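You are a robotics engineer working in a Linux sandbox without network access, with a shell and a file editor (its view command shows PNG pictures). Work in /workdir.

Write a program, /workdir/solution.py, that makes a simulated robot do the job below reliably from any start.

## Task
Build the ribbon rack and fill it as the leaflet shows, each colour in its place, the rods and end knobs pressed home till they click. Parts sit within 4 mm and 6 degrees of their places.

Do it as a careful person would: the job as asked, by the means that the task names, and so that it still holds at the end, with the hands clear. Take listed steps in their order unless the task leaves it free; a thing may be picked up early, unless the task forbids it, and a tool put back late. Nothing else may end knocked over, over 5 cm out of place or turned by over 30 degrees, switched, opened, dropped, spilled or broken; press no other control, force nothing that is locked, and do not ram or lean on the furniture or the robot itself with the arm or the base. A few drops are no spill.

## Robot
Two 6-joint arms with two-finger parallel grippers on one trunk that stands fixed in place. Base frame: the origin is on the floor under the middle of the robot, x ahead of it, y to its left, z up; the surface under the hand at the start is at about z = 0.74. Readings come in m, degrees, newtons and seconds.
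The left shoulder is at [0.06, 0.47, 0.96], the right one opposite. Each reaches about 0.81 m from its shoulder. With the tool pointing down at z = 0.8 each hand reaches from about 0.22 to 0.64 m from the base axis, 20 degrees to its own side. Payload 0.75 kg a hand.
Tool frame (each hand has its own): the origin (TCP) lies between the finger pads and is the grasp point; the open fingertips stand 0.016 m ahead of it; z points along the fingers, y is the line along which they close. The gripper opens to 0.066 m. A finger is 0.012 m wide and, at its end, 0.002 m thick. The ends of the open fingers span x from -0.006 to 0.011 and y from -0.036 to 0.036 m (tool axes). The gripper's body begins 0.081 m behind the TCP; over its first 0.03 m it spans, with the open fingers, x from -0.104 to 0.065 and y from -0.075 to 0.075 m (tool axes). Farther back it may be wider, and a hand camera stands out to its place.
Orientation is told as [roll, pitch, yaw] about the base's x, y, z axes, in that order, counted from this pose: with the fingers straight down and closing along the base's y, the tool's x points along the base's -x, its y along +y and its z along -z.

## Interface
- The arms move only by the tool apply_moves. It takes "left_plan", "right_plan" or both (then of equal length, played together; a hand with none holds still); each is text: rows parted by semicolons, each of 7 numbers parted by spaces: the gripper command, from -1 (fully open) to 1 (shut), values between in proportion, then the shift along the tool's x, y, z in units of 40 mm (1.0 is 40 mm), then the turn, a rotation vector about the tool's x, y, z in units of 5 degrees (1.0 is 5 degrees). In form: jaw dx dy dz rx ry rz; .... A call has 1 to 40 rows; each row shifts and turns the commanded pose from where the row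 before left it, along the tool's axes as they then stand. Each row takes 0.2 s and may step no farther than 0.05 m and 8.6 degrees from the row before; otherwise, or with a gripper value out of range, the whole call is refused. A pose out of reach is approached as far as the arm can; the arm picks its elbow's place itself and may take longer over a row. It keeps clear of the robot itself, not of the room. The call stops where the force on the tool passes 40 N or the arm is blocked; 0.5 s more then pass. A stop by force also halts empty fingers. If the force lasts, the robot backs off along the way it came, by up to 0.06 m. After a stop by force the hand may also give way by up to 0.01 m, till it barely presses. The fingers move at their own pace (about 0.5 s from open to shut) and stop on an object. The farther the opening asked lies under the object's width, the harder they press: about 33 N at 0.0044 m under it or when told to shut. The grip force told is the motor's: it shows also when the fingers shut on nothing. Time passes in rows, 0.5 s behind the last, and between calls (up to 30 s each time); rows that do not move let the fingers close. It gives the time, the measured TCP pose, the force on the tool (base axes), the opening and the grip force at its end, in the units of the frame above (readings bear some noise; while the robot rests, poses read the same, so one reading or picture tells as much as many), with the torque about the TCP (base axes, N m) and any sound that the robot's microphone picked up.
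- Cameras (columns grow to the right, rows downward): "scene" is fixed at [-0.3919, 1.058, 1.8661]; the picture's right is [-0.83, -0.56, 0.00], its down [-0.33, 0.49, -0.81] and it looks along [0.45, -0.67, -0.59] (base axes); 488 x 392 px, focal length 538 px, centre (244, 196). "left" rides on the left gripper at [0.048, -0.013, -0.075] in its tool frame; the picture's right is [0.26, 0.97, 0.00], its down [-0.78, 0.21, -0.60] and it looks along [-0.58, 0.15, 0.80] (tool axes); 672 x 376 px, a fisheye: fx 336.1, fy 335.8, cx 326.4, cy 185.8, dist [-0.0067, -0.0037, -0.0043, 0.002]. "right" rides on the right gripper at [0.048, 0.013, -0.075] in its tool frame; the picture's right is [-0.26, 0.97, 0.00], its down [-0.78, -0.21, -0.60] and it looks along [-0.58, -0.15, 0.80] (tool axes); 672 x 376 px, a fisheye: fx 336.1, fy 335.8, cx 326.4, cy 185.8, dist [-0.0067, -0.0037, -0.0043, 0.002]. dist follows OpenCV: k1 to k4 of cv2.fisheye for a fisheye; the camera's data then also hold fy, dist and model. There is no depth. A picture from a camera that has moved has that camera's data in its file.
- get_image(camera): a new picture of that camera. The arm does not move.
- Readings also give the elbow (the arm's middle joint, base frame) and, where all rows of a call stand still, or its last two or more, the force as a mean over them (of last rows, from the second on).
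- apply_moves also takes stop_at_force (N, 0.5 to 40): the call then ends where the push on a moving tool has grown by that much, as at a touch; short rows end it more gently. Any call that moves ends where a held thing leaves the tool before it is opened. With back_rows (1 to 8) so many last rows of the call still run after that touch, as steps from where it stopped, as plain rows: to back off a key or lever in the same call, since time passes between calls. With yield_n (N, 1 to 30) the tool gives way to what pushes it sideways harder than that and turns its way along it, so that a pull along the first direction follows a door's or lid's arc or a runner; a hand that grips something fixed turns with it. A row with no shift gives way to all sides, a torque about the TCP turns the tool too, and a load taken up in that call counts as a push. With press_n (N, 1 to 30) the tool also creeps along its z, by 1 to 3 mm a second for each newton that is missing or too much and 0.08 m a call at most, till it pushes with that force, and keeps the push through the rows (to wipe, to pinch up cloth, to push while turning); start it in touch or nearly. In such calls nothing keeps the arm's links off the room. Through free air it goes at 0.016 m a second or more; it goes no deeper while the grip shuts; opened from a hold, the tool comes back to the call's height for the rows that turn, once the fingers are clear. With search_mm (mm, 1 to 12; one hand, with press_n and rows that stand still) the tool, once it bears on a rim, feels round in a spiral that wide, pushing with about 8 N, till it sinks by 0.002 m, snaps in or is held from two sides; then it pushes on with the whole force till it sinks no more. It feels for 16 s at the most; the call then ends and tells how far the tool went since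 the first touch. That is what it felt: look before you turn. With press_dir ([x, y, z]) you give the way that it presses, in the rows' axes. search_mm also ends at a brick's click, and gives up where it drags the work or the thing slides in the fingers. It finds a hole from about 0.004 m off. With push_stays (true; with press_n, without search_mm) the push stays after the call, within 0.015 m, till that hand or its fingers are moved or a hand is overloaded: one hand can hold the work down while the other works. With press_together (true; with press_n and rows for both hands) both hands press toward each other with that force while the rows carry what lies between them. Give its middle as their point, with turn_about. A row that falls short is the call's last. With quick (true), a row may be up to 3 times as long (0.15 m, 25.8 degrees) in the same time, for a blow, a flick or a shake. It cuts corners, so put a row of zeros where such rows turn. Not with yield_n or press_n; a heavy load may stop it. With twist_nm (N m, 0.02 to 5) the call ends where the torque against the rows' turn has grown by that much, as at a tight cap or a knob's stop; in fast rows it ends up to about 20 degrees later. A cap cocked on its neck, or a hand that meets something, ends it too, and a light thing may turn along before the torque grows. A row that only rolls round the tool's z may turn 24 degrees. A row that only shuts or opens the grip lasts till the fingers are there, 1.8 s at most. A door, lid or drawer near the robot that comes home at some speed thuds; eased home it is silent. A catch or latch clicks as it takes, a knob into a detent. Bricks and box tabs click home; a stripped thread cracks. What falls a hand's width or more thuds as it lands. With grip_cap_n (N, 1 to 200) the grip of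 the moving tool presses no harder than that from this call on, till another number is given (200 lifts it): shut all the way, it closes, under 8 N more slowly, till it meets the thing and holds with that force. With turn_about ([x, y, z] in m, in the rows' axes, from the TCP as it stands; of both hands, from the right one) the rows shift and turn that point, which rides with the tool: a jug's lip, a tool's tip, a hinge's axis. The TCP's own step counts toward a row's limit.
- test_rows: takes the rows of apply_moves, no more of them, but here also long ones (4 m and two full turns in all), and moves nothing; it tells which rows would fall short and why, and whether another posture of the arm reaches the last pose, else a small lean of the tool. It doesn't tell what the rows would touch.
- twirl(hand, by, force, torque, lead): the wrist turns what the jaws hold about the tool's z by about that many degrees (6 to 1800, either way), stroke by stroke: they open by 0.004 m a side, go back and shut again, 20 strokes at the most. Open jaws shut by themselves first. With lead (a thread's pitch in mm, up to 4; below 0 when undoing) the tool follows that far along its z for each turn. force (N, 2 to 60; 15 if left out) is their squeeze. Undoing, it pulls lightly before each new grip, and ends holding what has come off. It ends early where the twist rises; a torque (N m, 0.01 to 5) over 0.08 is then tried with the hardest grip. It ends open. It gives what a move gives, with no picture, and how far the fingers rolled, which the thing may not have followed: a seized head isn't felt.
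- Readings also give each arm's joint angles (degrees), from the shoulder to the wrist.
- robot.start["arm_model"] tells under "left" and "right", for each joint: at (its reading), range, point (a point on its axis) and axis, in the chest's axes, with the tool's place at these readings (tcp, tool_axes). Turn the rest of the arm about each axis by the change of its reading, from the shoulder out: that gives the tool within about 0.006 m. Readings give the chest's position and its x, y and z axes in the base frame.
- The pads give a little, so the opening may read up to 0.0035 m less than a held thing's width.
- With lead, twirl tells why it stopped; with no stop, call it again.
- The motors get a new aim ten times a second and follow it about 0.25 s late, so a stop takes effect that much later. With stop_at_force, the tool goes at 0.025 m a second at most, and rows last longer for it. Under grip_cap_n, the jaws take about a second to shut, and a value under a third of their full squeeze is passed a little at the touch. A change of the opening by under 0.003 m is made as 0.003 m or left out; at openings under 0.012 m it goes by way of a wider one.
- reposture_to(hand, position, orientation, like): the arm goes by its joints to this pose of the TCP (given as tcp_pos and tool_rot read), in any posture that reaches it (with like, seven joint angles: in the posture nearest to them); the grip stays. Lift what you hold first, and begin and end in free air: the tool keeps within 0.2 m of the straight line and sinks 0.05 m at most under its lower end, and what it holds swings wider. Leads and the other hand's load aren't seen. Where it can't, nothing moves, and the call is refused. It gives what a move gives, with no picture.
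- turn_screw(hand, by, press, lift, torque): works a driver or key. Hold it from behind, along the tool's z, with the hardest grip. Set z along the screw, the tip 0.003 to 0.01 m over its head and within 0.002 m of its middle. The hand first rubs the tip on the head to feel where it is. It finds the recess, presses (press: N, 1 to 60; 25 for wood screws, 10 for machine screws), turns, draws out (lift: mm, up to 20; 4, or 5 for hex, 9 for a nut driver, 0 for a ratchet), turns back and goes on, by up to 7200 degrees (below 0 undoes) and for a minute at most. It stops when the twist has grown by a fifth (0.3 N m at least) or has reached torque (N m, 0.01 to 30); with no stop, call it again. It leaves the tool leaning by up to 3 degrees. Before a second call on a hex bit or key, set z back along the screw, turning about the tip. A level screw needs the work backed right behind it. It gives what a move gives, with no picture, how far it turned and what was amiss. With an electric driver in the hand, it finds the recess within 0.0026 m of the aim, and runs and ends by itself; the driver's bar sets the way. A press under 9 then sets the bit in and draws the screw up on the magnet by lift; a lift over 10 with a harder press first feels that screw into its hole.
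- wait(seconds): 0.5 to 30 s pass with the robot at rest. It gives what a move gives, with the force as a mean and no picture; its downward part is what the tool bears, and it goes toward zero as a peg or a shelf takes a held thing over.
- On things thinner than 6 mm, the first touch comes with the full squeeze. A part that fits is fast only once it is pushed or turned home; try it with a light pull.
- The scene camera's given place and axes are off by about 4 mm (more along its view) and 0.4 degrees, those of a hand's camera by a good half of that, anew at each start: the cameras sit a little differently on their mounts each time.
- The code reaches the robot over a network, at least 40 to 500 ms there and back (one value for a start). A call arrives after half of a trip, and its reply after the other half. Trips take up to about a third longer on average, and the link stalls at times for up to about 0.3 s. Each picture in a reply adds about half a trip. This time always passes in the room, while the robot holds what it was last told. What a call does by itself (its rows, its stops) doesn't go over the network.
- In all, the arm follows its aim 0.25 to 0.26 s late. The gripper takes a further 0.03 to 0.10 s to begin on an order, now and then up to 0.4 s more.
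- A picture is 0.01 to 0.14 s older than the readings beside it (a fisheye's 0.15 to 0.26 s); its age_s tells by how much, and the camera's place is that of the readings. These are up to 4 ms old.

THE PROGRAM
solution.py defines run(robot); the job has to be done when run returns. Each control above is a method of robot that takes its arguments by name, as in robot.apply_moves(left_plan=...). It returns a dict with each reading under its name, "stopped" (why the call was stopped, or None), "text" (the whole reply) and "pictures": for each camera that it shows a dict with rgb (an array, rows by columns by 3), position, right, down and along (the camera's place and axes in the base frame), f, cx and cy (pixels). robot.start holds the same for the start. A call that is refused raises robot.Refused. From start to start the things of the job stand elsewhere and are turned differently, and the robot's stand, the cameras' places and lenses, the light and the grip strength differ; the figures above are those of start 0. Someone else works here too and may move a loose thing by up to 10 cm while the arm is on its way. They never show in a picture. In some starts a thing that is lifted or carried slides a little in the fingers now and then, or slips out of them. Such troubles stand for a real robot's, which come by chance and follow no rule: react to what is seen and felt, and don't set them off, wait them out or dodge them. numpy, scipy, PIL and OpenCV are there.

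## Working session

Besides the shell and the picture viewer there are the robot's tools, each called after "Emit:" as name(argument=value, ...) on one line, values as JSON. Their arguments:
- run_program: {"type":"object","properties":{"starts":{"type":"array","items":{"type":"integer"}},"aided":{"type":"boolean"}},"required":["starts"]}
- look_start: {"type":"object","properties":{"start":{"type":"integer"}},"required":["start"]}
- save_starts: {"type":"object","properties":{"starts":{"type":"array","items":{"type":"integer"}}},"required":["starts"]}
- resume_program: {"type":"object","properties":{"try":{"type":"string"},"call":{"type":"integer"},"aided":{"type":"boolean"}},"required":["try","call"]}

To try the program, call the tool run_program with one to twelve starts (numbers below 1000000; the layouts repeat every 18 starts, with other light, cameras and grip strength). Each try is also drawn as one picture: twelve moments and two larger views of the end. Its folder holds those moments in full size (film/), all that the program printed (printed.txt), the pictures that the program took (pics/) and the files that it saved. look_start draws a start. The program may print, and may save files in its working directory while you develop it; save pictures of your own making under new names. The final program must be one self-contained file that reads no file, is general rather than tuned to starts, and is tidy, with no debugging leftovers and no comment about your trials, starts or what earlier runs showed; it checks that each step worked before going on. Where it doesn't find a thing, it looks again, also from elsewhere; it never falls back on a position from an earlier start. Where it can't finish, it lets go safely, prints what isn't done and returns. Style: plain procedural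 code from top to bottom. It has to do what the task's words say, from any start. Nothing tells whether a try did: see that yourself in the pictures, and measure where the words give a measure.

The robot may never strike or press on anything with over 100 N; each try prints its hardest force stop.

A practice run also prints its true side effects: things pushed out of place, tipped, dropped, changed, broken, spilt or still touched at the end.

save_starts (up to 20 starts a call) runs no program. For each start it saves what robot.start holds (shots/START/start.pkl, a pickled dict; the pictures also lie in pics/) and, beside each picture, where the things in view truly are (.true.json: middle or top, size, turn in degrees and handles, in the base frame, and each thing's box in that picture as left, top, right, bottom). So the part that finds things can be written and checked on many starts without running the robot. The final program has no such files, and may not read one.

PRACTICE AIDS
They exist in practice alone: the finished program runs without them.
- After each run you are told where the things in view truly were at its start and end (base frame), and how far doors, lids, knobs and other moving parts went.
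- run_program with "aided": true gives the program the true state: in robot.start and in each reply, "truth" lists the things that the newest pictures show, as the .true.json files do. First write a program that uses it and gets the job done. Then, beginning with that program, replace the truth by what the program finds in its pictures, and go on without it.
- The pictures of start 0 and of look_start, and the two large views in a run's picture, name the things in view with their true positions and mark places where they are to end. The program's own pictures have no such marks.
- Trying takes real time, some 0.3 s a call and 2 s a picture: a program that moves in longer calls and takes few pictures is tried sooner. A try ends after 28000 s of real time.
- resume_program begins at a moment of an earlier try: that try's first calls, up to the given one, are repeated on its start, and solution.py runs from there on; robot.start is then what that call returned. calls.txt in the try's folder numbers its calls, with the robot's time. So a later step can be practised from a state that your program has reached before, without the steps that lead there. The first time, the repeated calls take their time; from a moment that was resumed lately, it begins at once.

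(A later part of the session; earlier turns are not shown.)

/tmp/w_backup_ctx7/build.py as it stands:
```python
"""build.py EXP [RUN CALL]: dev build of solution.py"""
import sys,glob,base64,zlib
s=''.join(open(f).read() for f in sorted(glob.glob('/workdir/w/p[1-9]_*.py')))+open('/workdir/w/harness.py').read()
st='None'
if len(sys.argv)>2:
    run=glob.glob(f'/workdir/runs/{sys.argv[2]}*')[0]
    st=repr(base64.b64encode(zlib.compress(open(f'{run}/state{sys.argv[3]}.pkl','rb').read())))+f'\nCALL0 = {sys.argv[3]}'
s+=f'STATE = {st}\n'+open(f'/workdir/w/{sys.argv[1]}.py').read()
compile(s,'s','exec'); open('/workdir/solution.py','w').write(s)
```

```bash
cd /workdir/w; wc -l p[1-9]_*.py harness.py build.py; cat p1_geom.py p2_shapes.py
```

```text
   154 p1_geom.py
   191 p2_shapes.py
   510 p3_filter.py
   262 p4_find.py
   200 p5_move.py
   166 p6_plan.py
   151 p7_grasp.py
   228 p8_job.py
   360 p9_main.py
    62 harness.py
     9 build.py
  2293 total
"""Builds the ribbon rack with two arms and their hand cameras.

Every part has a shape model. Its edges are fitted to the hand pictures, and one Kalman filter keeps the
poses of the parts together with the errors of the arms' readings. All moves aim at the filter's poses.
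Lengths are in metres (in mm where a table says so), angles in degrees. Poses are 4 x 4 matrices.
"""
import cv2
import numpy as np
from scipy.linalg import block_diag
from scipy.optimize import linear_sum_assignment
from scipy.spatial import ConvexHull

MM = 0.001
DEG = np.pi / 180
X, Y, Z = np.eye(3)
HANDS = ("left", "right")
OTHER = {"left": "right", "right": "left"}
TABLE = 0.74


# ---------------------------------------------------------------- poses

def unit(v):
    return np.asarray(v, float) / (np.linalg.norm(v) + 1e-12)


def skew(v):
    return np.array([[0, -v[2], v[1]], [v[2], 0, -v[0]], [-v[1], v[0], 0]])


def rotation(vector):
    return cv2.Rodrigues(np.array(vector, float))[0]


def turn(axis, degrees):
    return rotation(unit(axis) * degrees * DEG)


def rotation_vector(R):
    sine = np.array([R[2, 1] - R[1, 2], R[0, 2] - R[2, 0], R[1, 0] - R[0, 1]]) / 2
    angle = np.arctan2(np.linalg.norm(sine), (np.trace(R) - 1) / 2)
    return unit(sine) * angle if angle < 3 else cv2.Rodrigues(np.array(R, float))[0].ravel()


def swing(a, b):
    """The least rotation that takes direction a to direction b."""
    axis = np.cross(a, b)
    return rotation(unit(axis) * np.arctan2(np.linalg.norm(axis), np.dot(a, b)))


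def pose(R=None, p=(0, 0, 0)):
    T = np.eye(4)
    T[:3, 3] = p
    if R is not None:
        T[:3, :3] = R
    return T


def shift(x, y, z):
    return pose(None, np.array([x, y, z]) * MM)


def moved(T, step):
    return pose(T[:3, :3], T[:3, 3] + step)


def inverse(T):
    return pose(T[:3, :3].T, -T[:3, :3].T @ T[:3, 3])


def apply(T, points):
    return np.asarray(points) @ T[:3, :3].T + T[:3, 3]


def from_twist(twist):
    return pose(rotation(twist[3:]), twist[:3])


def to_twist(T):
    return np.r_[T[:3, 3], rotation_vector(T[:3, :3])]


def adjoint(T):
    A = np.zeros((6, 6))
    A[:3, :3] = A[3:, 3:] = T[:3, :3]
    A[:3, 3:] = skew(T[:3, 3]) @ T[:3, :3]
    return A


def blend(A, B, part):
    R = A[:3, :3] @ rotation(rotation_vector(A[:3, :3].T @ B[:3, :3]) * part)
    return pose(R, A[:3, 3] + (B[:3, 3] - A[:3, 3]) * part)


def apart(A, B):
    """Distance and angle between two poses."""
    twist = to_twist(inverse(A) @ B)
    return np.linalg.norm(twist[:3]), np.linalg.norm(twist[3:]) / DEG


def heading(T):
    return np.arctan2(T[1, 0], T[0, 0]) / DEG


def wrap(degrees):
    return (degrees + 180) % 360 - 180


# ---------------------------------------------------------------- the arms' kinematics

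SIDE = {"left": -1, "right": 1}
UPPER_ARM, FOREARM, HAND_LENGTH, ARM_BEND = 0.3059, 0.3, 0.1997, 78.77
FLANGE = np.array([[0, 0, 1.0], [0, 1, 0], [-1, 0, 0]])
DOWN = np.diag([-1.0, 1, -1])


def shoulder(hand):
    return np.array([0.06, -0.47 * SIDE[hand], 0.96])


def links(hand, q):
    """The tool's pose, and a point and the axis of each joint."""
    s = SIDE[hand]
    waist = turn(Z, s * q[0])
    elbow = shoulder(hand) + waist @ turn(Y, q[1] - ARM_BEND) @ X * UPPER_ARM
    forearm = waist @ turn(Y, q[1] + q[2] - 90)
    wrist = elbow + forearm[:, 0] * FOREARM
    rolled = forearm @ turn(X, s * q[3])
    R = rolled @ turn(Y, q[4]) @ turn(X, s * q[5]) @ FLANGE
    points = np.array([shoulder(hand), shoulder(hand), elbow, wrist, wrist, wrist])
    axes = np.array([s * Z, waist[:, 1], waist[:, 1], s * forearm[:, 0], rolled[:, 1], s * R[:, 2]])
    return pose(R, wrist + R[:, 2] * HAND_LENGTH), points, axes


def joints_for(hand, T):
    """The joint angles for a tool pose, with the elbow up and the wrist bent down."""
    s = SIDE[hand]
    wrist = T[:3, 3] - T[:3, 2] * HAND_LENGTH - shoulder(hand)
    rise = np.arcsin(wrist[2] / np.linalg.norm(wrist)) / DEG
    d = np.clip(np.linalg.norm(wrist), 0.05, UPPER_ARM + FOREARM - 1e-5)
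    upper = np.arccos((UPPER_ARM ** 2 + d * d - FOREARM ** 2) / (2 * UPPER_ARM * d)) / DEG
    lower = np.arccos((FOREARM ** 2 + d * d - UPPER_ARM ** 2) / (2 * FOREARM * d)) / DEG
    waist = np.arctan2(wrist[1], wrist[0]) / DEG
    lift = ARM_BEND - rise - upper
    bend = 90 - lift - rise + lower
    M = (turn(Z, waist) @ turn(Y, lift + bend - 90)).T @ T[:3, :3] @ FLANGE.T
    return np.array([s * waist, lift, bend, s * np.arctan2(M[1, 0], -M[2, 0]) / DEG,
                     np.arccos(np.clip(M[0, 0], -1, 1)) / DEG, s * np.arctan2(M[0, 1], M[0, 2]) / DEG])


def ease(hand, T):
    """How many degrees the nearest joint is from a limit or a singular posture; below 0, out of reach."""
    q = joints_for(hand, T)
    return min(68 - q[1], q[2] - 26, 150 - q[2], 120 - abs(q[3]), q[4] - 12, 118 - q[4], 168 - abs(q[5]))


# ---------------------------------------------------------------- shapes (given in mm)
# The rack's frame lies in the middle of the base's top: x along the slot toward the upright's tall end,
# y along the rods toward the upright. Every part has these axes when it is in its place.

OUTLINE, CREASE, HOLLOW = 0, 1, 2      # an edge shows only against the background, always, or as a dark hole's rim
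FAINT = 3                              # an outline in front of something of the same colour


def edge_points(points, along, face_a, face_b, kind, spacing):
    count = len(points)
    index = np.arange(count) - count // 2
    rank = np.where(index == 0, 16, np.minimum(index & -index, 16))
    columns = [points * MM] + [np.broadcast_to(v, (count, 3)) for v in (along, face_a, face_b)]
    return np.column_stack(columns + [np.full(count, kind), rank * spacing * MM])


def straight_edge(a, b, face_a, face_b, kind, margin=2.0):
    length = np.linalg.norm(np.subtract(b, a))
    steps = np.arange(margin, length - margin + 0.01, 1.5)
    steps += (length - margin - steps[-1]) / 2
    along = unit(np.subtract(b, a))
    return edge_points(a + steps[:, None] * along, along, face_a, face_b, kind, 1.5)


def round_edge(centre, face, radius, kind):
    count = 16 if radius < 6 else 32 if radius < 15 else 96
    angles = np.arange(count)[:, None] * 2 * np.pi / count
    across = unit(np.cross(face, [0.3, 0.5, 0.8]))
    out = across * np.cos(angles) + np.cross(face, across) * np.sin(angles)
    wall = -out if kind == HOLLOW else out
    return edge_points(centre + radius * out, np.cross(face, out), face, wall, kind, 2 * np.pi * radius / count)


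def prism(outline, axis, low, high, kinds=(OUTLINE, CREASE, OUTLINE), margin=2.0):
    """A convex outline drawn out along an axis. kinds: those of the low, high and side edges, or None."""
    outline = np.array(outline, float)
    runs = np.roll(outline, -1, 0) - outline
    normals = np.insert([unit([v, -u]) for u, v in runs], axis, 0, axis=1)
    up = np.eye(3)[axis]
    lows, highs = np.insert(outline, axis, low, axis=1), np.insert(outline, axis, high, axis=1)
    edges = []
    for i, normal in enumerate(normals):
        j = (i + 1) % len(normals)
        for kind, a, b, face in zip(kinds, (lows[i], highs[i], lows[j]), (lows[j], highs[j], highs[j]),
                                    (-up, up, normals[j])):
            if kind is not None:
                edges.append(straight_edge(a, b, normal, face, kind, margin))
    corners = np.vstack([lows, highs]) * MM
    planes = np.vstack([normals, -up, up])
    return {"corners": corners, "planes": planes, "offsets": (corners @ planes.T).max(0), "edges": edges}


def block(xs, ys, zs, kinds=(None, None, None), margin=2.0):
    return prism([(xs[0], ys[0]), (xs[1], ys[0]), (xs[1], ys[1]), (xs[0], ys[1])], 2, *zs, kinds, margin)


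def drum(centre, axis, low, high, radius, rims=(None, None), sides=True):
    """A cylinder. rims: the kinds of its low and high rims, or None."""
    centre = np.array(centre, float)
    ends = [centre + axis * low, centre + axis * high]
    edges = [round_edge(end, face, radius, kind) for end, face, kind in zip(ends, (-axis, axis), rims)
             if kind is not None]
    corners = np.vstack([round_edge(end, axis, radius, CREASE)[::1 if radius < 6 else 2 if radius < 15 else 4, :3]
                         for end in ends])
    return {"corners": corners, "start": ends[0] * MM, "axis": axis, "length": (high - low) * MM,
            "radius": radius * MM, "sides": sides, "edges": edges}


def hull(corners):
    """The convex body round some corners."""
    corners = np.array(corners, float) * MM
    planes = np.unique(ConvexHull(corners).equations.round(6), axis=0)
    return {"corners": corners, "planes": planes[:, :3], "offsets": -planes[:, 3], "edges": []}


def shape(colour, solids, marks=(), rounding=0):
    for solid in solids:
        solid["centre"] = (solid["corners"].min(0) + solid["corners"].max(0)) / 2
        solid["reach"] = np.linalg.norm(solid["corners"] - solid["centre"], axis=1).max() * 1.02
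    edges = [e for solid in solids for e in solid["edges"]] + list(marks)
    return {"colour": colour, "solids": solids, "edges": np.vstack(edges + [np.zeros((0, 14))]), "rounding": rounding * MM}


SLOT_X, SLOT_Y, SLOT_HALF = 15.4, 74.75, 9.1
BASE_SIZE, FEET = (120, 110, 28), 2.5
BAR_X, BAR_Y, BAR_LEGS = -105.0, -10.1, 50.0
BAR_SHOULDER, BAR_FOOT = 21.0, 33.0
UPRIGHT_HALF, TENON = 8.85, 22.3
ROD_HOLES = [(-72.0, 42.0), (0.0, 76.9), (72.0, 111.7)]
ROD_ENDS = [111.0, 92.7, 74.3]
PEG, COLLAR, TIP = 12.0, 7.5, 9.8
SPOOL_WIDTH, SPOOL_RADIUS = 18.0, 28.0
KNOB_HALF, KNOB_RADIUS = 9.0, 12.95


def base_shape():
    x, y, height = BASE_SIZE
    rim = np.array([(-45.9, 64.7, 0), (74.0, 64.7, 0), (74.0, 84.6, 0), (-45.9, 84.6, 0)])
    marks = [straight_edge(rim[i], rim[(i + 1) % 4], Z, wall, HOLLOW) for i, wall in enumerate((Y, -X, -Y, X))]
    marks += [round_edge([BAR_X, BAR_Y + s * BAR_LEGS, 0], Z, 3.3, HOLLOW) for s in (-1, 1)]
    return shape("beech", [block((-x, x), (-y, y), (FEET - height, 0), (OUTLINE, CREASE, None), 6)], marks)


def upright_shape():
    plate = prism([(-99.7, 0), (99.7, 0), (99.7, 141.2), (50.7, 141.2), (-99.7, 69.6)], 1, -UPRIGHT_HALF, UPRIGHT_HALF,
                  (CREASE, CREASE, OUTLINE))
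    plate["edges"] = [rows[(rows[:, 2] > 0) | (abs(rows[:, 0]) > 61 * MM)] for rows in plate["edges"]]
    tenon = block((-59.8, 59.8), (-UPRIGHT_HALF, UPRIGHT_HALF), (-TENON, 0), (OUTLINE, None, OUTLINE))
    holes = [round_edge([x, -UPRIGHT_HALF, z], -Y, 5.0, HOLLOW) for x, z in ROD_HOLES]
    return shape("walnut", [plate, tenon], holes)


def rod_shape(end):
    return shape("beech", [drum((0, 0, 0), Y, 0, PEG, 5.0, (None, OUTLINE)),
                           drum((0, 0, 0), Y, -COLLAR, 0, 10.95, (CREASE, CREASE)),
                           drum((0, 0, 0), Y, TIP - end, -COLLAR, 6.0, (OUTLINE, None)),
                           drum((0, 0, 0), Y, -end, TIP - end, 3.95, (CREASE, None))])


def knob_shape():
    return shape("walnut", [drum((0, 0, 0), Y, -KNOB_HALF, KNOB_HALF, KNOB_RADIUS, (OUTLINE, OUTLINE))],
                 [round_edge([0, KNOB_HALF, 0], Y, 4.15, HOLLOW)], 2.1)


def spool_shape(colour):
    half = SPOOL_WIDTH / 2
    return shape(colour, [drum((0, 0, 0), Y, -half, half, SPOOL_RADIUS, (CREASE, CREASE), False)],
                 [round_edge([0, s * half, 0], s * Y, 7.9, HOLLOW) for s in (-1, 1)])


def bar_shape():
    beam = block((-7, 7), (-64, 64), (-7, 7), (OUTLINE, OUTLINE, OUTLINE), 3)
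    legs = [drum((0, s * BAR_LEGS, 0), Z, -BAR_SHOULDER, -7, 6.1, (OUTLINE, None)) for s in (-1, 1)]
    pegs = [drum((0, s * BAR_LEGS, 0), Z, 1 - BAR_FOOT, -BAR_SHOULDER, 3.1, (OUTLINE, None)) for s in (-1, 1)]
    return shape("walnut", [beam] + legs + pegs, rounding=2.8)


ROD_HOMES = [(119.7 - 52.1 * k, -66.3, 22.3) for k in range(3)]
KNOB_HOMES = [(-45.3, -75.9 - 55.2 * k, 19.4) for k in range(3)]
BAR_HOME = (-112.3, -121.3, 41.0)


def mat_shape():
    cradles = [block((x - 10.5, x + 10.5), (y - s - 3.5, y - s + 3.5), (6, 20))
               for (x, y, _), end in zip(ROD_HOMES, ROD_ENDS) for s in (17, end - 19)]
    cradles += [block((x - 14, x + 14), (y - 7, y + 7), (6, 10)) for x, y, _ in KNOB_HOMES]
    return shape("felt", [block((-150, 150), (-221.5, 28.5), (0, 6), (None, OUTLINE, None), 4),
                          block((-56, 56), (-16, 16), (6, 24.5)), block((-127, -99), (-184, -58), (6, 18.5))] + cradles)


def tray_shape():
    rails = [block((x + s * 23 - 3.5, x + s * 23 + 3.5), (-112, 112), (6, 13)) for x in (-98, 0, 98) for s in (-1, 1)]
    return shape("plywood", [block((-150, 150), (-120, 120), (1.1, 6), (OUTLINE, OUTLINE, None), 4)] + rails)


def stand_shape():
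    """The room that the leaflet's stand takes, from the middle between the mat and the tray."""
    return shape(None, [hull([(x, y, z) for x, z in ((165, 0), (400, 0), (400, 330), (350, 330)) for y in (-250, 250)])])


def slab_shape():
    """The slab on which the robot's arms stand."""
    return shape(None, [block((-250, 185), (-600, 600), (770, 831))])


FINGER_OUTLINE = [[(9.5, 0, 15.7), (-1.4, 0, 15.7), (-11.7, 2.9, -12), (-23.3, 6.1, -45)],
                  [(8.4, 2.4, 15.5), (13.1, 12.5, -8), (18.6, 24.1, -35)]]
FINGER_BODY = [[(9.5, 0, 15.7), (-1.4, 0, 15.7), (8.4, 2.4, 15.7), (-1, 2.4, 15.7), (13.1, 12.5, -8), (-10, 12.5, -8),
                (19.5, 25, -37), (-21, 25, -37), (19.5, 5, -37), (-21, 5, -37)],
               [(x, y, z) for x, z in ((19.5, -37), (26.5, -43), (28, -52), (22, -85), (-25, -85), (-31, -50),
                                       (-21, -37)) for y in (5.5, 28)]]


def finger_shape(side, outlined):
    """A finger with its inner face at y = 0; outlined: with the edges that the hand's own camera sees."""
    mirror = np.array([1, side, 1])
    marks = []
    for line in FINGER_OUTLINE if outlined else []:
        line = np.array(line) * mirror
        for a, b in zip(line, line[1:]):
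            out = np.cross(b - a, a - [48, 0, -75])
            out = unit(out) * np.sign(out @ (a - mirror * [5, 6, -10]))
            marks.append(straight_edge(a, b, out, out, CREASE))
    return shape("finger", [hull(np.array(corners) * mirror) for corners in FINGER_BODY], marks)


def hand_shape():
    return shape("finger", [block((-40, 30), (-75, 75), (-125, -81)), block((-110, -30), (-24, 24), (-135, -81)),
                            block((25, 65), (-25, 25), (-100, -72)), drum((0, 0, 0), Z, -230, -125, 36, sides=False)])
```

```bash
cd /workdir/w; cat p3_filter.py
```

```text
# ---------------------------------------------------------------- the filter
# Each thing has a pose on its parent (None: the room) and six places in the covariance, for a small twist
# in its own frame. A hand's parent pose is what its readings and its arm's errors give.

ARM_SPREAD = np.r_[np.full(6, 2 * DEG), np.full(4, 0.7 * DEG), np.full(3, 10 * MM), np.full(3, 4 * MM),
                   np.full(3, 0.7 * DEG)]       # joint offsets, sag of four joints, arm's place, tool's place
WOBBLE = np.r_[np.full(3, 0.7 * MM), np.full(3, 0.2 * DEG)]     # what these errors leave unexplained
READ_MOUNT = {"left": from_twist(np.array([0.0477, -0.0126, -0.0738, -0.5434, -0.419, 1.2644])),
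              "right": from_twist(np.array([0.0477, 0.0128, -0.0753, -0.448, -0.583, 1.7593]))}
MOUNT = {hand: pose(READ_MOUNT[hand][:3, :3], [0.048, 0.013 * SIDE[hand], -0.0757]) for hand in HANDS}

things = {}
arms = {}
world = {}


def spread(mm, degrees, axes=None):
    """A covariance from spreads along and about some axes."""
    A = adjoint(pose(axes))
    return A @ np.diag(np.r_[np.ones(3) * mm * MM, np.ones(3) * degrees * DEG] ** 2) @ A.T


def reserve(count):
    size = len(world["cov"])
    world["cov"] = np.pad(world["cov"], (0, count))
    return slice(size, size + count)


def put(name, parent, T, cov, form=None):
    """Sets a thing's pose anew, forgetting what was known of it."""
    if name not in things:
        things[name] = {"at": reserve(6), "shape": form}
    thing = things[name]
    thing.update(parent=parent, pose=T, lost=False)
    world["cov"][thing["at"], :] = world["cov"][:, thing["at"]] = 0
    world["cov"][thing["at"], thing["at"]] = cov


def loosen(name, cov):
    world["cov"][things[name]["at"], things[name]["at"]] += cov


def true_tool(hand, read):
    """Where the tool is at a reading, and how that depends on the arm's errors (a twist in the room)."""
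    errors = arms[hand]["errors"]
    q = joints_for(hand, read)
    ideal, points, axes = links(hand, q)
    weight = np.einsum("ij,ij->i", np.cross(ideal[:3, 3] - ideal[:3, 2] * 0.1 - points, Z), axes)
    sag = np.zeros((6, 4))
    sag[1:5] = np.diag(weight[1:5] / [0.5, 0.3, 0.1, 0.1])
    bent, points, axes = links(hand, q + (errors[:6] + sag @ errors[6:10]) / DEG)
    T = moved(bent @ inverse(ideal) @ read, errors[10:13]) @ from_twist(errors[13:])
    joints = np.column_stack([np.cross(points + errors[10:13], axes), axes]).T
    return T, np.hstack([joints, joints @ sag, np.eye(6, 3), adjoint(T)])


def where(name):
    if name is None:
        return np.eye(4)
    return (arms[name]["tool"] if name in HANDS else where(things[name]["parent"])) @ things[name]["pose"]


def on(parent, name):
    """A thing's pose in another thing's frame."""
    return inverse(where(parent)) @ where(name)


def riding(name, carrier):
    return name is not None and (name == carrier or riding(things[name]["parent"], carrier))


def root(name):
    """The thing, on the table or in a hand, on which a thing rides."""
    parent = things[name]["parent"]
    return name if parent is None or parent in HANDS else root(parent)


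def lost(name):
    return things[root(name)]["lost"]


def family(carrier):
    """A thing and all that rides on it."""
    return [name for name in things if riding(name, carrier)]


def dependence(name):
    """How a thing's pose, as a twist in the room, depends on the filter's state."""
    A = np.zeros((6, len(world["cov"])))
    while name is not None:
        A[:, things[name]["at"]] = adjoint(where(name))
        if name in HANDS:
            A[:, arms[name]["at"]] = arms[name]["slopes"]
        name = things[name]["parent"]
    return A


def relation(name, against):
    """How a thing's pose relative to another thing, as a twist in its own frame, depends on the state."""
    return adjoint(inverse(where(name))) @ (dependence(name) - dependence(against))


def doubt(name, against):
    A = relation(name, against)
    return A @ world["cov"] @ A.T


def hand_over(name, parent):
    """Lets a thing ride on another parent from now on."""
    thing, A, cov = things[name], relation(name, parent), world["cov"]
    rows = A @ cov
    rows[:, thing["at"]] = rows @ A.T
    cov[thing["at"], :], cov[:, thing["at"]] = rows, rows.T
    thing.update(pose=on(parent, name), parent=parent)


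def measure(name, against, T, cov):
    """Corrects the filter by a thing's pose on another thing, known to within cov."""
    A = relation(name, against)
    gain = world["cov"] @ A.T @ np.linalg.inv(A @ world["cov"] @ A.T + cov)
    correct(snapshot(), gain @ to_twist(inverse(on(against, name)) @ T))
    world["cov"] = world["cov"] - gain @ (A @ world["cov"])


def snapshot():
    return {n: t["pose"] for n, t in things.items()}, {h: a["errors"] for h, a in arms.items()}


def correct(start, change):
    """Sets the state to a snapshot plus a change."""
    for name, T in start[0].items():
        step = change[things[name]["at"]]
        things[name]["pose"] = T @ from_twist(step) if step.any() else T
    for hand, arm in arms.items():
        arm["errors"] = start[1][hand] + change[arm["at"]]
        arm["tool"], arm["slopes"] = true_tool(hand, arm["read"])


def note_pose(hand, read):
    """Takes a new reading of a tool's pose; the unexplained error is renewed as the arm moves."""
    arm, thing = arms[hand], things[hand]
    distance, angle = apart(arm["read"], read)
    keep = np.exp(-(distance + angle * 0.003) / 0.06 - 0.01)
    thing["pose"] = from_twist(to_twist(thing["pose"]) * keep)
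    world["cov"][thing["at"], :] *= keep
    world["cov"][:, thing["at"]] *= keep
    loosen(hand, np.diag(WOBBLE ** 2) * (1 - keep ** 2))
    arm["read"] = read
    arm["tool"], arm["slopes"] = true_tool(hand, read)


def read_pose(reply, hand):
    roll, pitch, yaw = reply[hand + "_tool_rot"]
    return pose(turn(Z, yaw) @ turn(Y, pitch) @ turn(X, roll) @ DOWN, reply[hand + "_tcp_pos"])


def note_gap(hand, gap):
    arms[hand]["gap"] = gap
    for side in (-1, 1):
        things[f"{hand} finger {side}"]["pose"] = pose(None, Y * side * gap / 2)


def start_filter(reply):
    for table in (things, arms, world):
        table.clear()
    world.update(cov=np.zeros((0, 0)), white={})
    for hand in HANDS:
        read = read_pose(reply, hand)
        arm = arms[hand] = {"at": reserve(len(ARM_SPREAD)), "errors": np.zeros(len(ARM_SPREAD)), "read": read}
        arm["tool"], arm["slopes"] = true_tool(hand, read)
        cov = np.diag(ARM_SPREAD ** 2)
        tip = np.hstack([np.eye(3), -skew(read[:3, 3])]) @ arm["slopes"]      # the tool's place is off by a few mm only
        gain = cov @ tip.T @ np.linalg.inv(tip @ cov @ tip.T + np.eye(3) * (6 * MM) ** 2)
        world["cov"][arm["at"], arm["at"]] = cov - gain @ tip @ cov
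        put(hand, None, np.eye(4), np.diag(WOBBLE ** 2), hand_shape())
        put(hand + " eye", hand, MOUNT[hand], spread(2.2, 0.25))
        for side in (-1, 1):
            put(f"{hand} finger {side}", hand, np.eye(4), spread(0, 0), finger_shape(side, True))
        note_gap(hand, reply[hand + "_finger_gap"])


# ---------------------------------------------------------------- pictures

# log(red / green), log(blue / green) against the table's grey: mean, spread along and across the way from
# grey to that mean; then the least and the most brightness against the table's.
COLOURS = {
    "beech": (0.26, -0.44, 0.11, 0.05, 0.3, 3.0), "walnut": (0.36, -0.32, 0.12, 0.055, 0.08, 1.1),
    "felt": (-0.42, -0.28, 0.14, 0.07, 0.15, 1.5), "plywood": (0.27, -0.33, 0.1, 0.05, 0.2, 1.1),
    "finger": (0.03, -0.06, 0.08, 0.08, 0.0, 0.75), "black": (0.02, -0.04, 0.07, 0.07, 0.0, 0.75),
    "red": (1.0, -0.02, 0.3, 0.12, 0.1, 2.0), "orange": (0.55, -0.85, 0.25, 0.12, 0.2, 2.5),
    "yellow": (0.16, -1.1, 0.35, 0.1, 0.2, 2.5), "green": (-0.65, -0.62, 0.25, 0.12, 0.1, 2.0),
    "blue": (-0.5, 0.5, 0.22, 0.12, 0.1, 2.0), "purple": (0.42, 0.72, 0.25, 0.12, 0.1, 2.0),
    "pink": (0.58, 0.24, 0.2, 0.1, 0.25, 2.5), "teal": (-0.85, -0.06, 0.3, 0.09, 0.1, 2.0)}
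NO_MARKS = np.zeros((0, 4))


def project(lens, points):
    """Pixels of points in the camera's frame."""
    radius = np.hypot(points[..., 0], points[..., 1]) + 1e-12
    angle = np.arctan2(radius, points[..., 2])
    scale = angle * np.polyval(np.r_[lens["dist"][::-1], 1], np.minimum(angle, 1.4) ** 2) / radius
    return points[..., :2] * scale[..., None] * [lens["f"], lens["fy"]] + [lens["cx"], lens["cy"]]


def pixel_step(lens, points, directions):
    """Pixels that points move for each metre along directions."""
    return (project(lens, points + directions * 1e-5) - project(lens, points)) / 1e-5


def in_frame(view, pixels, border=3):
    size = np.array(view["image"].shape[1::-1])
    inside = ((pixels > border) & (pixels < size - 1 - border)).all(-1)
    return inside & (np.linalg.norm(pixels - [view["lens"]["cx"], view["lens"]["cy"]], axis=-1) < 345)


def sample(image, pixels):
    flat = pixels.reshape(-1, 2).astype(np.float32)
    rows = np.pad(flat, ((0, -len(flat) % 256 + 256), (0, 0))).reshape(-1, 256, 2)
    values = cv2.remap(image, rows, None, cv2.INTER_LINEAR, borderMode=cv2.BORDER_REPLICATE)
    return values.reshape(-1, *image.shape[2:])[:len(flat)].reshape(pixels.shape[:-1] + image.shape[2:])


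def tint(rgb):
    """Two logarithmic colour ratios and the logarithm of the brightness."""
    logs = np.log(rgb + 8.0)
    return np.stack([logs[..., 0] - logs[..., 1], logs[..., 2] - logs[..., 1], np.log(rgb.mean(-1) + 2.0)], -1)


def likeness(tints, colour):
    """From 0 to 1: how well tints (against the table's) go with a colour."""
    if colour == "ribbon":
        return np.max([likeness(tints, one) for one in set(SPOOL_COLOURS) - {"black"}], axis=0)
    red, blue, along, across, dark, bright = COLOURS[colour]
    way = unit([red, blue])
    a, b = tints[..., 0] - red, tints[..., 1] - blue
    off = ((a * way[0] + b * way[1]) / along) ** 2 + ((b * way[0] - a * way[1]) / across) ** 2
    light = np.maximum(0, np.maximum(np.log(dark + 1e-3) - tints[..., 2], tints[..., 2] - np.log(bright)))
    return 1 / (1 + ((off + (light / 0.1) ** 2) / 6) ** 2)


def crosses(solid, eye, rays, lengths):
    """Which rays from the eye pass through a solid before they end."""
    skin = 0.3 * MM
    if "planes" in solid:
        planes, offsets, near, far = solid["planes"], solid["offsets"] - skin, 0, lengths
    else:
        axis, start = solid["axis"], eye - solid["start"]
        planes = np.array([-axis, axis])
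        offsets = planes @ solid["start"] + [-skin, solid["length"] - skin]
        flat, start = rays - np.outer(rays @ axis, axis), start - axis * (start @ axis)
        a, b = (flat ** 2).sum(1) + 1e-12, flat @ start
        root = np.sqrt(np.maximum(b * b - a * (start @ start - (solid["radius"] - skin) ** 2), 0))
        near, far = np.maximum((-b - root) / a, 0), np.minimum((-b + root) / a, lengths)
    slopes = rays @ planes.T + 1e-12
    meets = (offsets - planes @ eye) / slopes
    return np.maximum(near, np.where(slopes < 0, meets, -9).max(1)) < np.minimum(far, np.where(slopes > 0, meets, 9).min(1))


def hidden(hand, points, names):
    """Which points, in the frame of a hand's camera, lie behind one of these things."""
    lengths = np.linalg.norm(points, axis=1)
    rays = points / lengths[:, None]
    covered = np.zeros(len(points), bool)
    camera = inverse(where(hand + " eye"))
    for name in names if len(points) else ():
        T = camera @ where(name)
        eye = inverse(T)[:3, 3]
        for solid in things[name]["shape"]["solids"]:
            centre = apply(T, solid["centre"])
            ahead = rays @ centre
            near = np.flatnonzero((centre @ centre - np.maximum(ahead, 0) ** 2 < solid["reach"] ** 2)
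                                  & (lengths > ahead - solid["reach"]) & ~covered)
            if len(near):
                covered[near] = crosses(solid, eye, rays[near] @ T[:3, :3], lengths[near])
    return covered


def facing_edges(form, eye):
    """The edge points of a shape that face an eye: place, direction, way out, kind (OUTLINE if against the
    background) and the spacing that they stand for."""
    rows = [form["edges"]]
    for solid in form["solids"]:
        if solid.get("sides"):
            axis, to_eye = solid["axis"], eye - solid["start"]
            to_eye = to_eye - axis * (to_eye @ axis)
            cosine = min(solid["radius"] / np.linalg.norm(to_eye), 1)
            for side in (-1, 1):
                out = unit(to_eye) * cosine + side * np.cross(axis, unit(to_eye)) * np.sqrt(1 - cosine ** 2)
                a = (solid["start"] + out * solid["radius"]) / MM
                rows.append(straight_edge(a, a + axis * solid["length"] / MM, out + 0.3 * unit(to_eye),
                                          out - 0.3 * unit(to_eye), OUTLINE))
    rows = np.vstack(rows)
    sight = eye - rows[:, :3]
    sight /= np.linalg.norm(sight, axis=1)[:, None]
    a, b, kind = (sight * rows[:, 6:9]).sum(1), (sight * rows[:, 9:12]).sum(1), rows[:, 12]
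    if form["colour"] == "finger":
        return rows[:, :3], rows[:, 3:6], rows[:, 6:9], np.full(len(rows), OUTLINE), rows[:, 13]
    outline = (a * b < 0) & (kind != HOLLOW)
    keep = outline | ((kind == CREASE) & (np.minimum(a, b) > 0.12)) | ((kind == HOLLOW) & (a > 0.25))
    corner = (rows[:, 6:9] + rows[:, 9:12]) / (1 + (rows[:, 6:9] * rows[:, 9:12]).sum(1))[:, None]
    out = np.where(outline[:, None], rows[:, 6:9] * abs(b)[:, None] + rows[:, 9:12] * abs(a)[:, None], corner)
    out /= np.linalg.norm(out, axis=1)[:, None]
    points = rows[:, :3] + (out - corner) * form["rounding"] * (kind != HOLLOW)[:, None]
    out = np.where((kind == HOLLOW)[:, None], rows[:, 9:12], out)
    return points[keep], rows[keep, 3:6], out[keep], np.where(outline, OUTLINE, kind)[keep], rows[keep, 13]


def visible_edges(view, names):
    """The edge points of these things that the picture should show, some 4 pixels apart."""
    hand, lens = view["hand"], view["lens"]
    camera = inverse(where(hand + " eye"))
    found = []
    for number, name in enumerate(names):
        T = camera @ where(name)
        local, along, out, kind, spacing = facing_edges(things[name]["shape"], inverse(T)[:3, 3])
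        points, out = apply(T, local), out @ T[:3, :3].T
        pixels, runs = project(lens, points), pixel_step(lens, points, along @ T[:3, :3].T)
        speed = np.linalg.norm(runs, axis=1) + 1e-9
        normals = runs[:, ::-1] * [-1, 1] / speed[:, None]
        normals *= np.sign((pixel_step(lens, points, out) * normals).sum(1))[:, None]
        keep = in_frame(view, pixels) & (points[:, 2] > 0) & (spacing * speed > 3)
        keep &= name.startswith(hand) | (sample(view["fingers"], pixels) < 0.5)
        corners = points + out * 0.42 * things[name]["shape"]["rounding"]
        beyond = (corners + out * 0.008 * np.linalg.norm(points, axis=1)[:, None]) * 3
        found.append(np.column_stack([local, corners, beyond, pixels, normals, kind, np.full(len(kind), number)])[keep])
    found = np.vstack(found)
    solid = [name for name, thing in things.items() if thing["shape"] and not lost(name) and name != hand]
    fingers = [name for name in solid if name.startswith(hand)]
    colours = np.array([things[name]["shape"]["colour"] for name in names])[found[:, 14].astype(int)]
    for colour in ("walnut", "beech"):
        rows = np.flatnonzero((colours == colour) & (found[:, 13] == OUTLINE))
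        alike = [name for name in solid if things[name]["shape"]["colour"] == colour]
        found[rows[hidden(hand, found[rows, 6:9], alike)], 13] = FAINT
    covered = hidden(hand, found[:, 3:6], set(solid) - set(fingers))
    found = found[~covered & ~(hidden(hand, found[:, 3:6], fingers) & (colours != "finger"))]
    return {"local": found[:, :3], "pixels": found[:, 9:11], "normals": found[:, 11:13], "kind": found[:, 13],
            "thing": found[:, 14].astype(int)}


def paint(view, names, grow):
    """A mask of where these things lie in the picture, grown by some pixels."""
    mask = np.zeros(view["image"].shape[:2], np.uint8)
    camera = inverse(where(view["hand"] + " eye"))
    for name in names:
        for solid in things[name]["shape"]["solids"]:
            corners = apply(camera @ where(name), solid["corners"])
            corners = corners[corners[:, 2] > 0.002]
            if len(corners) > 2:
                rim = corners[cv2.convexHull((corners[:, :2] / corners[:, 2:]).astype(np.float32), returnPoints=False)[:, 0]]
                steps = np.linspace(0, 1, 6, endpoint=False)[:, None]
                rim = (rim[:, None] * (1 - steps) + np.roll(rim, -1, 0)[:, None] * steps).reshape(-1, 3)
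                cv2.fillPoly(mask, [project(view["lens"], rim).round().astype(np.int32)], 1)
    return cv2.dilate(mask, cv2.getStructuringElement(cv2.MORPH_ELLIPSE, (2 * grow + 1,) * 2)).astype(np.float32)


def edge_candidates(view, edges, names, widths):
    """Across each edge point, the three likeliest edges of the picture: offsets and scores."""
    reach = np.ceil(widths.max()) + 3
    steps = np.arange(-reach, reach + 0.1, 0.5)
    normals = edges["normals"][:, None]
    line = edges["pixels"][:, None] + steps[:, None] * normals
    rgb = sum(sample(view["image"], line + side * normals[..., ::-1] * [-1, 1]) for side in (-1, 0, 1)) / 3
    slope = np.linalg.norm(rgb[:, 2:] - rgb[:, :-2], axis=2)[:, 2:-2]
    before, peak, after = slope[:, :-2], slope[:, 1:-1], slope[:, 2:]
    inner, outer = rgb[:, :-8], rgb[:, 8:]
    offsets = steps[4:-4] + np.clip(0.25 * (before - after) / np.minimum(before - 2 * peak + after, -1e-6), -0.25, 0.25)
    contrast = np.linalg.norm(inner - outer, axis=2) / (inner.mean(2) + outer.mean(2) + 50)
    score = np.clip(contrast / 0.12, 0, 1) * np.clip(peak / 5, 0, 1) * (0.8 + 0.2 * peak / (peak.max(1, keepdims=True) + 1e-6))
    tints = [tint(side) - view["white"] for side in (inner, outer)]
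    for number, name in enumerate(names):
        rows = edges["thing"] == number
        inside, outside = (likeness(t[rows], things[name]["shape"]["colour"]) for t in tints)
        kind, darker = edges["kind"][rows, None], (tints[1] - tints[0])[rows, :, 2] < -0.03
        score[rows] *= np.select([(kind == OUTLINE) | (kind == FAINT), kind == CREASE],
                                 [(0.1 + 0.9 * inside) * (1 - 0.4 * outside), 0.7 * np.minimum(inside, outside)],
                                 (0.2 + 0.8 * inside) * darker)
    score *= (peak > before) & (peak >= after) & (abs(offsets) < widths[:, None])
    best = np.argsort(-score, axis=1)[:, :3]
    return np.take_along_axis(offsets, best, 1), np.take_along_axis(score, best, 1)


def edge_slopes(view, edges, relative):
    """How far the edge points have moved across their edges, and how that depends on their things' twists."""
    T = np.array(relative)[edges["thing"]]
    points = np.einsum("nij,nj->ni", T[:, :3, :3], edges["local"]) + T[:, :3, 3]
    pixels = project(view["lens"], points)
    pull = np.column_stack([((project(view["lens"], points + T[:, :3, k] * 1e-5) - pixels) * edges["normals"]).sum(1)
                            for k in range(3)]) / 1e-5
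    return ((pixels - edges["pixels"]) * edges["normals"]).sum(1), np.hstack([pull, np.cross(edges["local"], pull)])


def settle(view, names):
    """Fits these things' edges to the picture and corrects the filter's poses. Gives the covariance that
    follows and each thing's marks: for each edge point its pixel, its kind and whether it was found."""
    eye, count = view["hand"] + " eye", len(names)
    start, cov = snapshot(), world["cov"]
    model_error = block_diag(*[spread(0.08, 0.1) if "finger" in name else spread(0.15, 0.1) for name in names])
    extra, change, after = np.zeros(6 * count), np.zeros(len(cov)), None
    for stage in range(4):
        A = np.vstack([relation(name, eye) for name in names])
        before = A @ cov @ A.T + model_error
        edges = visible_edges(view, names)
        thing = edges["thing"]
        if len(thing) == 0:
            return cov, {name: NO_MARKS for name in names}
        slopes = edge_slopes(view, edges, [on(eye, name) for name in names])[1]
        own = before.reshape(count, 6, count, 6)[np.arange(count), :, np.arange(count)]
        doubts = np.sqrt(np.einsum("ni,nij,nj->n", slopes, own[thing], slopes))
        widths = np.clip((3 * doubts + 2).clip(0, 18) / 2 ** stage, 3, None)
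        offsets, scores = edge_candidates(view, edges, names, widths)
        for sharpen in (0.6, 0.4, 0.28):
            relative = [on(eye, name) @ from_twist(extra[6 * k:6 * k + 6]) for k, name in enumerate(names)]
            gone, slopes = edge_slopes(view, edges, relative)
            misses = offsets - gone[:, None]
            weights = scores / (1 + (misses / (widths * sharpen)[:, None]) ** 2) ** 2
            best = weights.argmax(1)[:, None]
            miss, weight, score = (np.take_along_axis(v, best, 1)[:, 0] for v in (misses, weights, scores))
            weighted = slopes * (weight / (widths * 0.3) ** 2)[:, None]
            H = block_diag(*[weighted[thing == k].T @ slopes[thing == k] for k in range(count)])
            pull = np.concatenate([weighted[thing == k].T @ miss[thing == k] for k in range(count)])
            mixing = np.linalg.inv(np.eye(6 * count) + H @ before)
            force = mixing @ (pull + H @ (A @ change + extra))
            change, extra = cov @ (A.T @ force), model_error @ force
            correct(start, change)
        if widths.max() <= 3:
            break
    after = cov - cov @ A.T @ (mixing @ H) @ A @ cov
    good = (abs(miss) < 1.2) & (score > 0.15)
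    return (after + after.T) / 2, {name: np.column_stack([edges["pixels"], edges["kind"], good])[thing == k]
                                   for k, name in enumerate(names)}


def support(marks, kinds=(OUTLINE, HOLLOW, FAINT)):
    """How many edge points of these kinds should show, and which share of them was found."""
    marks = marks[np.isin(marks[:, 2], kinds)]
    count = np.where((marks[:, 2] == FAINT) & (marks[:, 3] == 0), 0.35, 1).sum()
    return count, marks[:, 3].sum() / max(1, count)


def agreement(marks, name):
    """For a thing and all that rides on it: edge points found less those missed, and the share found."""
    points, share = support(np.vstack([NO_MARKS] + [rows for other, rows in marks.items() if riding(other, name)]))
    return points * (2 * share - 1), share if points >= 12 else 1


def pixel_doubts(view, names):
    """For each thing of which the picture should show enough: by how many pixels its edges may be off."""
    eye, edges = view["hand"] + " eye", visible_edges(view, names)
    slopes = edge_slopes(view, edges, [on(eye, name) for name in names])[1]
    own = [slopes[edges["thing"] == k] for k in range(len(names))]
    return {name: np.sqrt(((rows @ doubt(name, eye)) * rows).sum(1).mean())
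            for name, rows in zip(names, own) if len(rows) >= 6}


def fit(view, sought=()):
    """Corrects the filter by a picture, beginning with the sought things and those whose places in it are best
    known. Things whose edges aren't where they should be are left out."""
    hand, view["marks"] = view["hand"], {}
    unseen = (OTHER[hand], hand) if arms[hand]["gap"] < 8 * MM else OTHER[hand]
    left = [name for name, thing in things.items() if thing["shape"] and len(thing["shape"]["edges"])
            and not lost(name) and not name.startswith(unseen)]
    for first in (True, False):
        doubts = pixel_doubts(view, left) if left else {}
        least = min([value for name, value in doubts.items() if things[name]["parent"] != hand], default=0)
        limit = np.clip(1.25 * least, 5, 12) if first and not sought else 5
        names = [name for name, value in doubts.items() if value < limit or any(riding(name, one) for one in sought)]
        left = [name for name in doubts if name not in names]
        start = snapshot()
        while names:
            cov, marks = settle(view, names)
            view["marks"].update(marks)
            poor = [name for name in names if support(marks[name])[1] < (0.5 if doubts[name] < 3 else 0.65)
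                    or root(name) not in sought and agreement(marks, root(name))[1] < 0.6]
            if not poor:
                world["cov"] = cov
                break
            correct(start, np.zeros(len(cov)))
            names = [name for name in names if name not in poor]


def plane_pixels(view, points):
    """Pixels of points of the room, and whether the picture shows them past the fingers."""
    local = apply(inverse(where(view["hand"] + " eye")), points)
    pixels = project(view["lens"], local)
    return pixels, in_frame(view, pixels) & (local[..., 2] > 0) & (sample(view["fingers"], pixels) < 0.5)


def make_view(hand, picture):
    """Takes in a hand's picture with the reading that comes with it."""
    axes = np.column_stack([picture["right"], picture["down"], picture["along"]])
    u, _, v = np.linalg.svd(axes)
    note_pose(hand, pose(u @ v, picture["position"]) @ inverse(READ_MOUNT[hand]))
    view = {"hand": hand, "marks": {}, "lens": {key: picture[key] for key in ("f", "fy", "cx", "cy", "dist")},
            "image": cv2.GaussianBlur(picture["rgb"].astype(np.float32), (0, 0), 0.6)}
    fingers = [f"{hand} finger {side}" for side in (-1, 1)]
    view["fingers"] = paint(view, fingers, 5 if hand in world["white"] else 16)
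    xs, ys = np.meshgrid(np.arange(0.3, 0.66, 0.008), np.arange(-0.6, 0.55, 0.008))
    pixels, shown = plane_pixels(view, np.column_stack([xs.ravel(), ys.ravel(), np.full(xs.size, TABLE)]))
    tints = tint(sample(view["image"], pixels[shown]))
    tints = tints[(tints[:, 2] > np.log(55)) & (tints[:, 2] < np.log(215))]
    white = world["white"].get(hand, np.array([0, 0.03, np.log(130)]))
    for window in (0.06, 0.04) if hand in world["white"] else (0.22, 0.12, 0.06):
        grey = tints[np.linalg.norm(tints[:, :2] - white[:2], axis=1) < window]
        if len(grey) > 150:
            white = np.median(grey, axis=0)
    world["white"].setdefault(hand, white)
    view["white"] = white.astype(np.float32)
    return view
```

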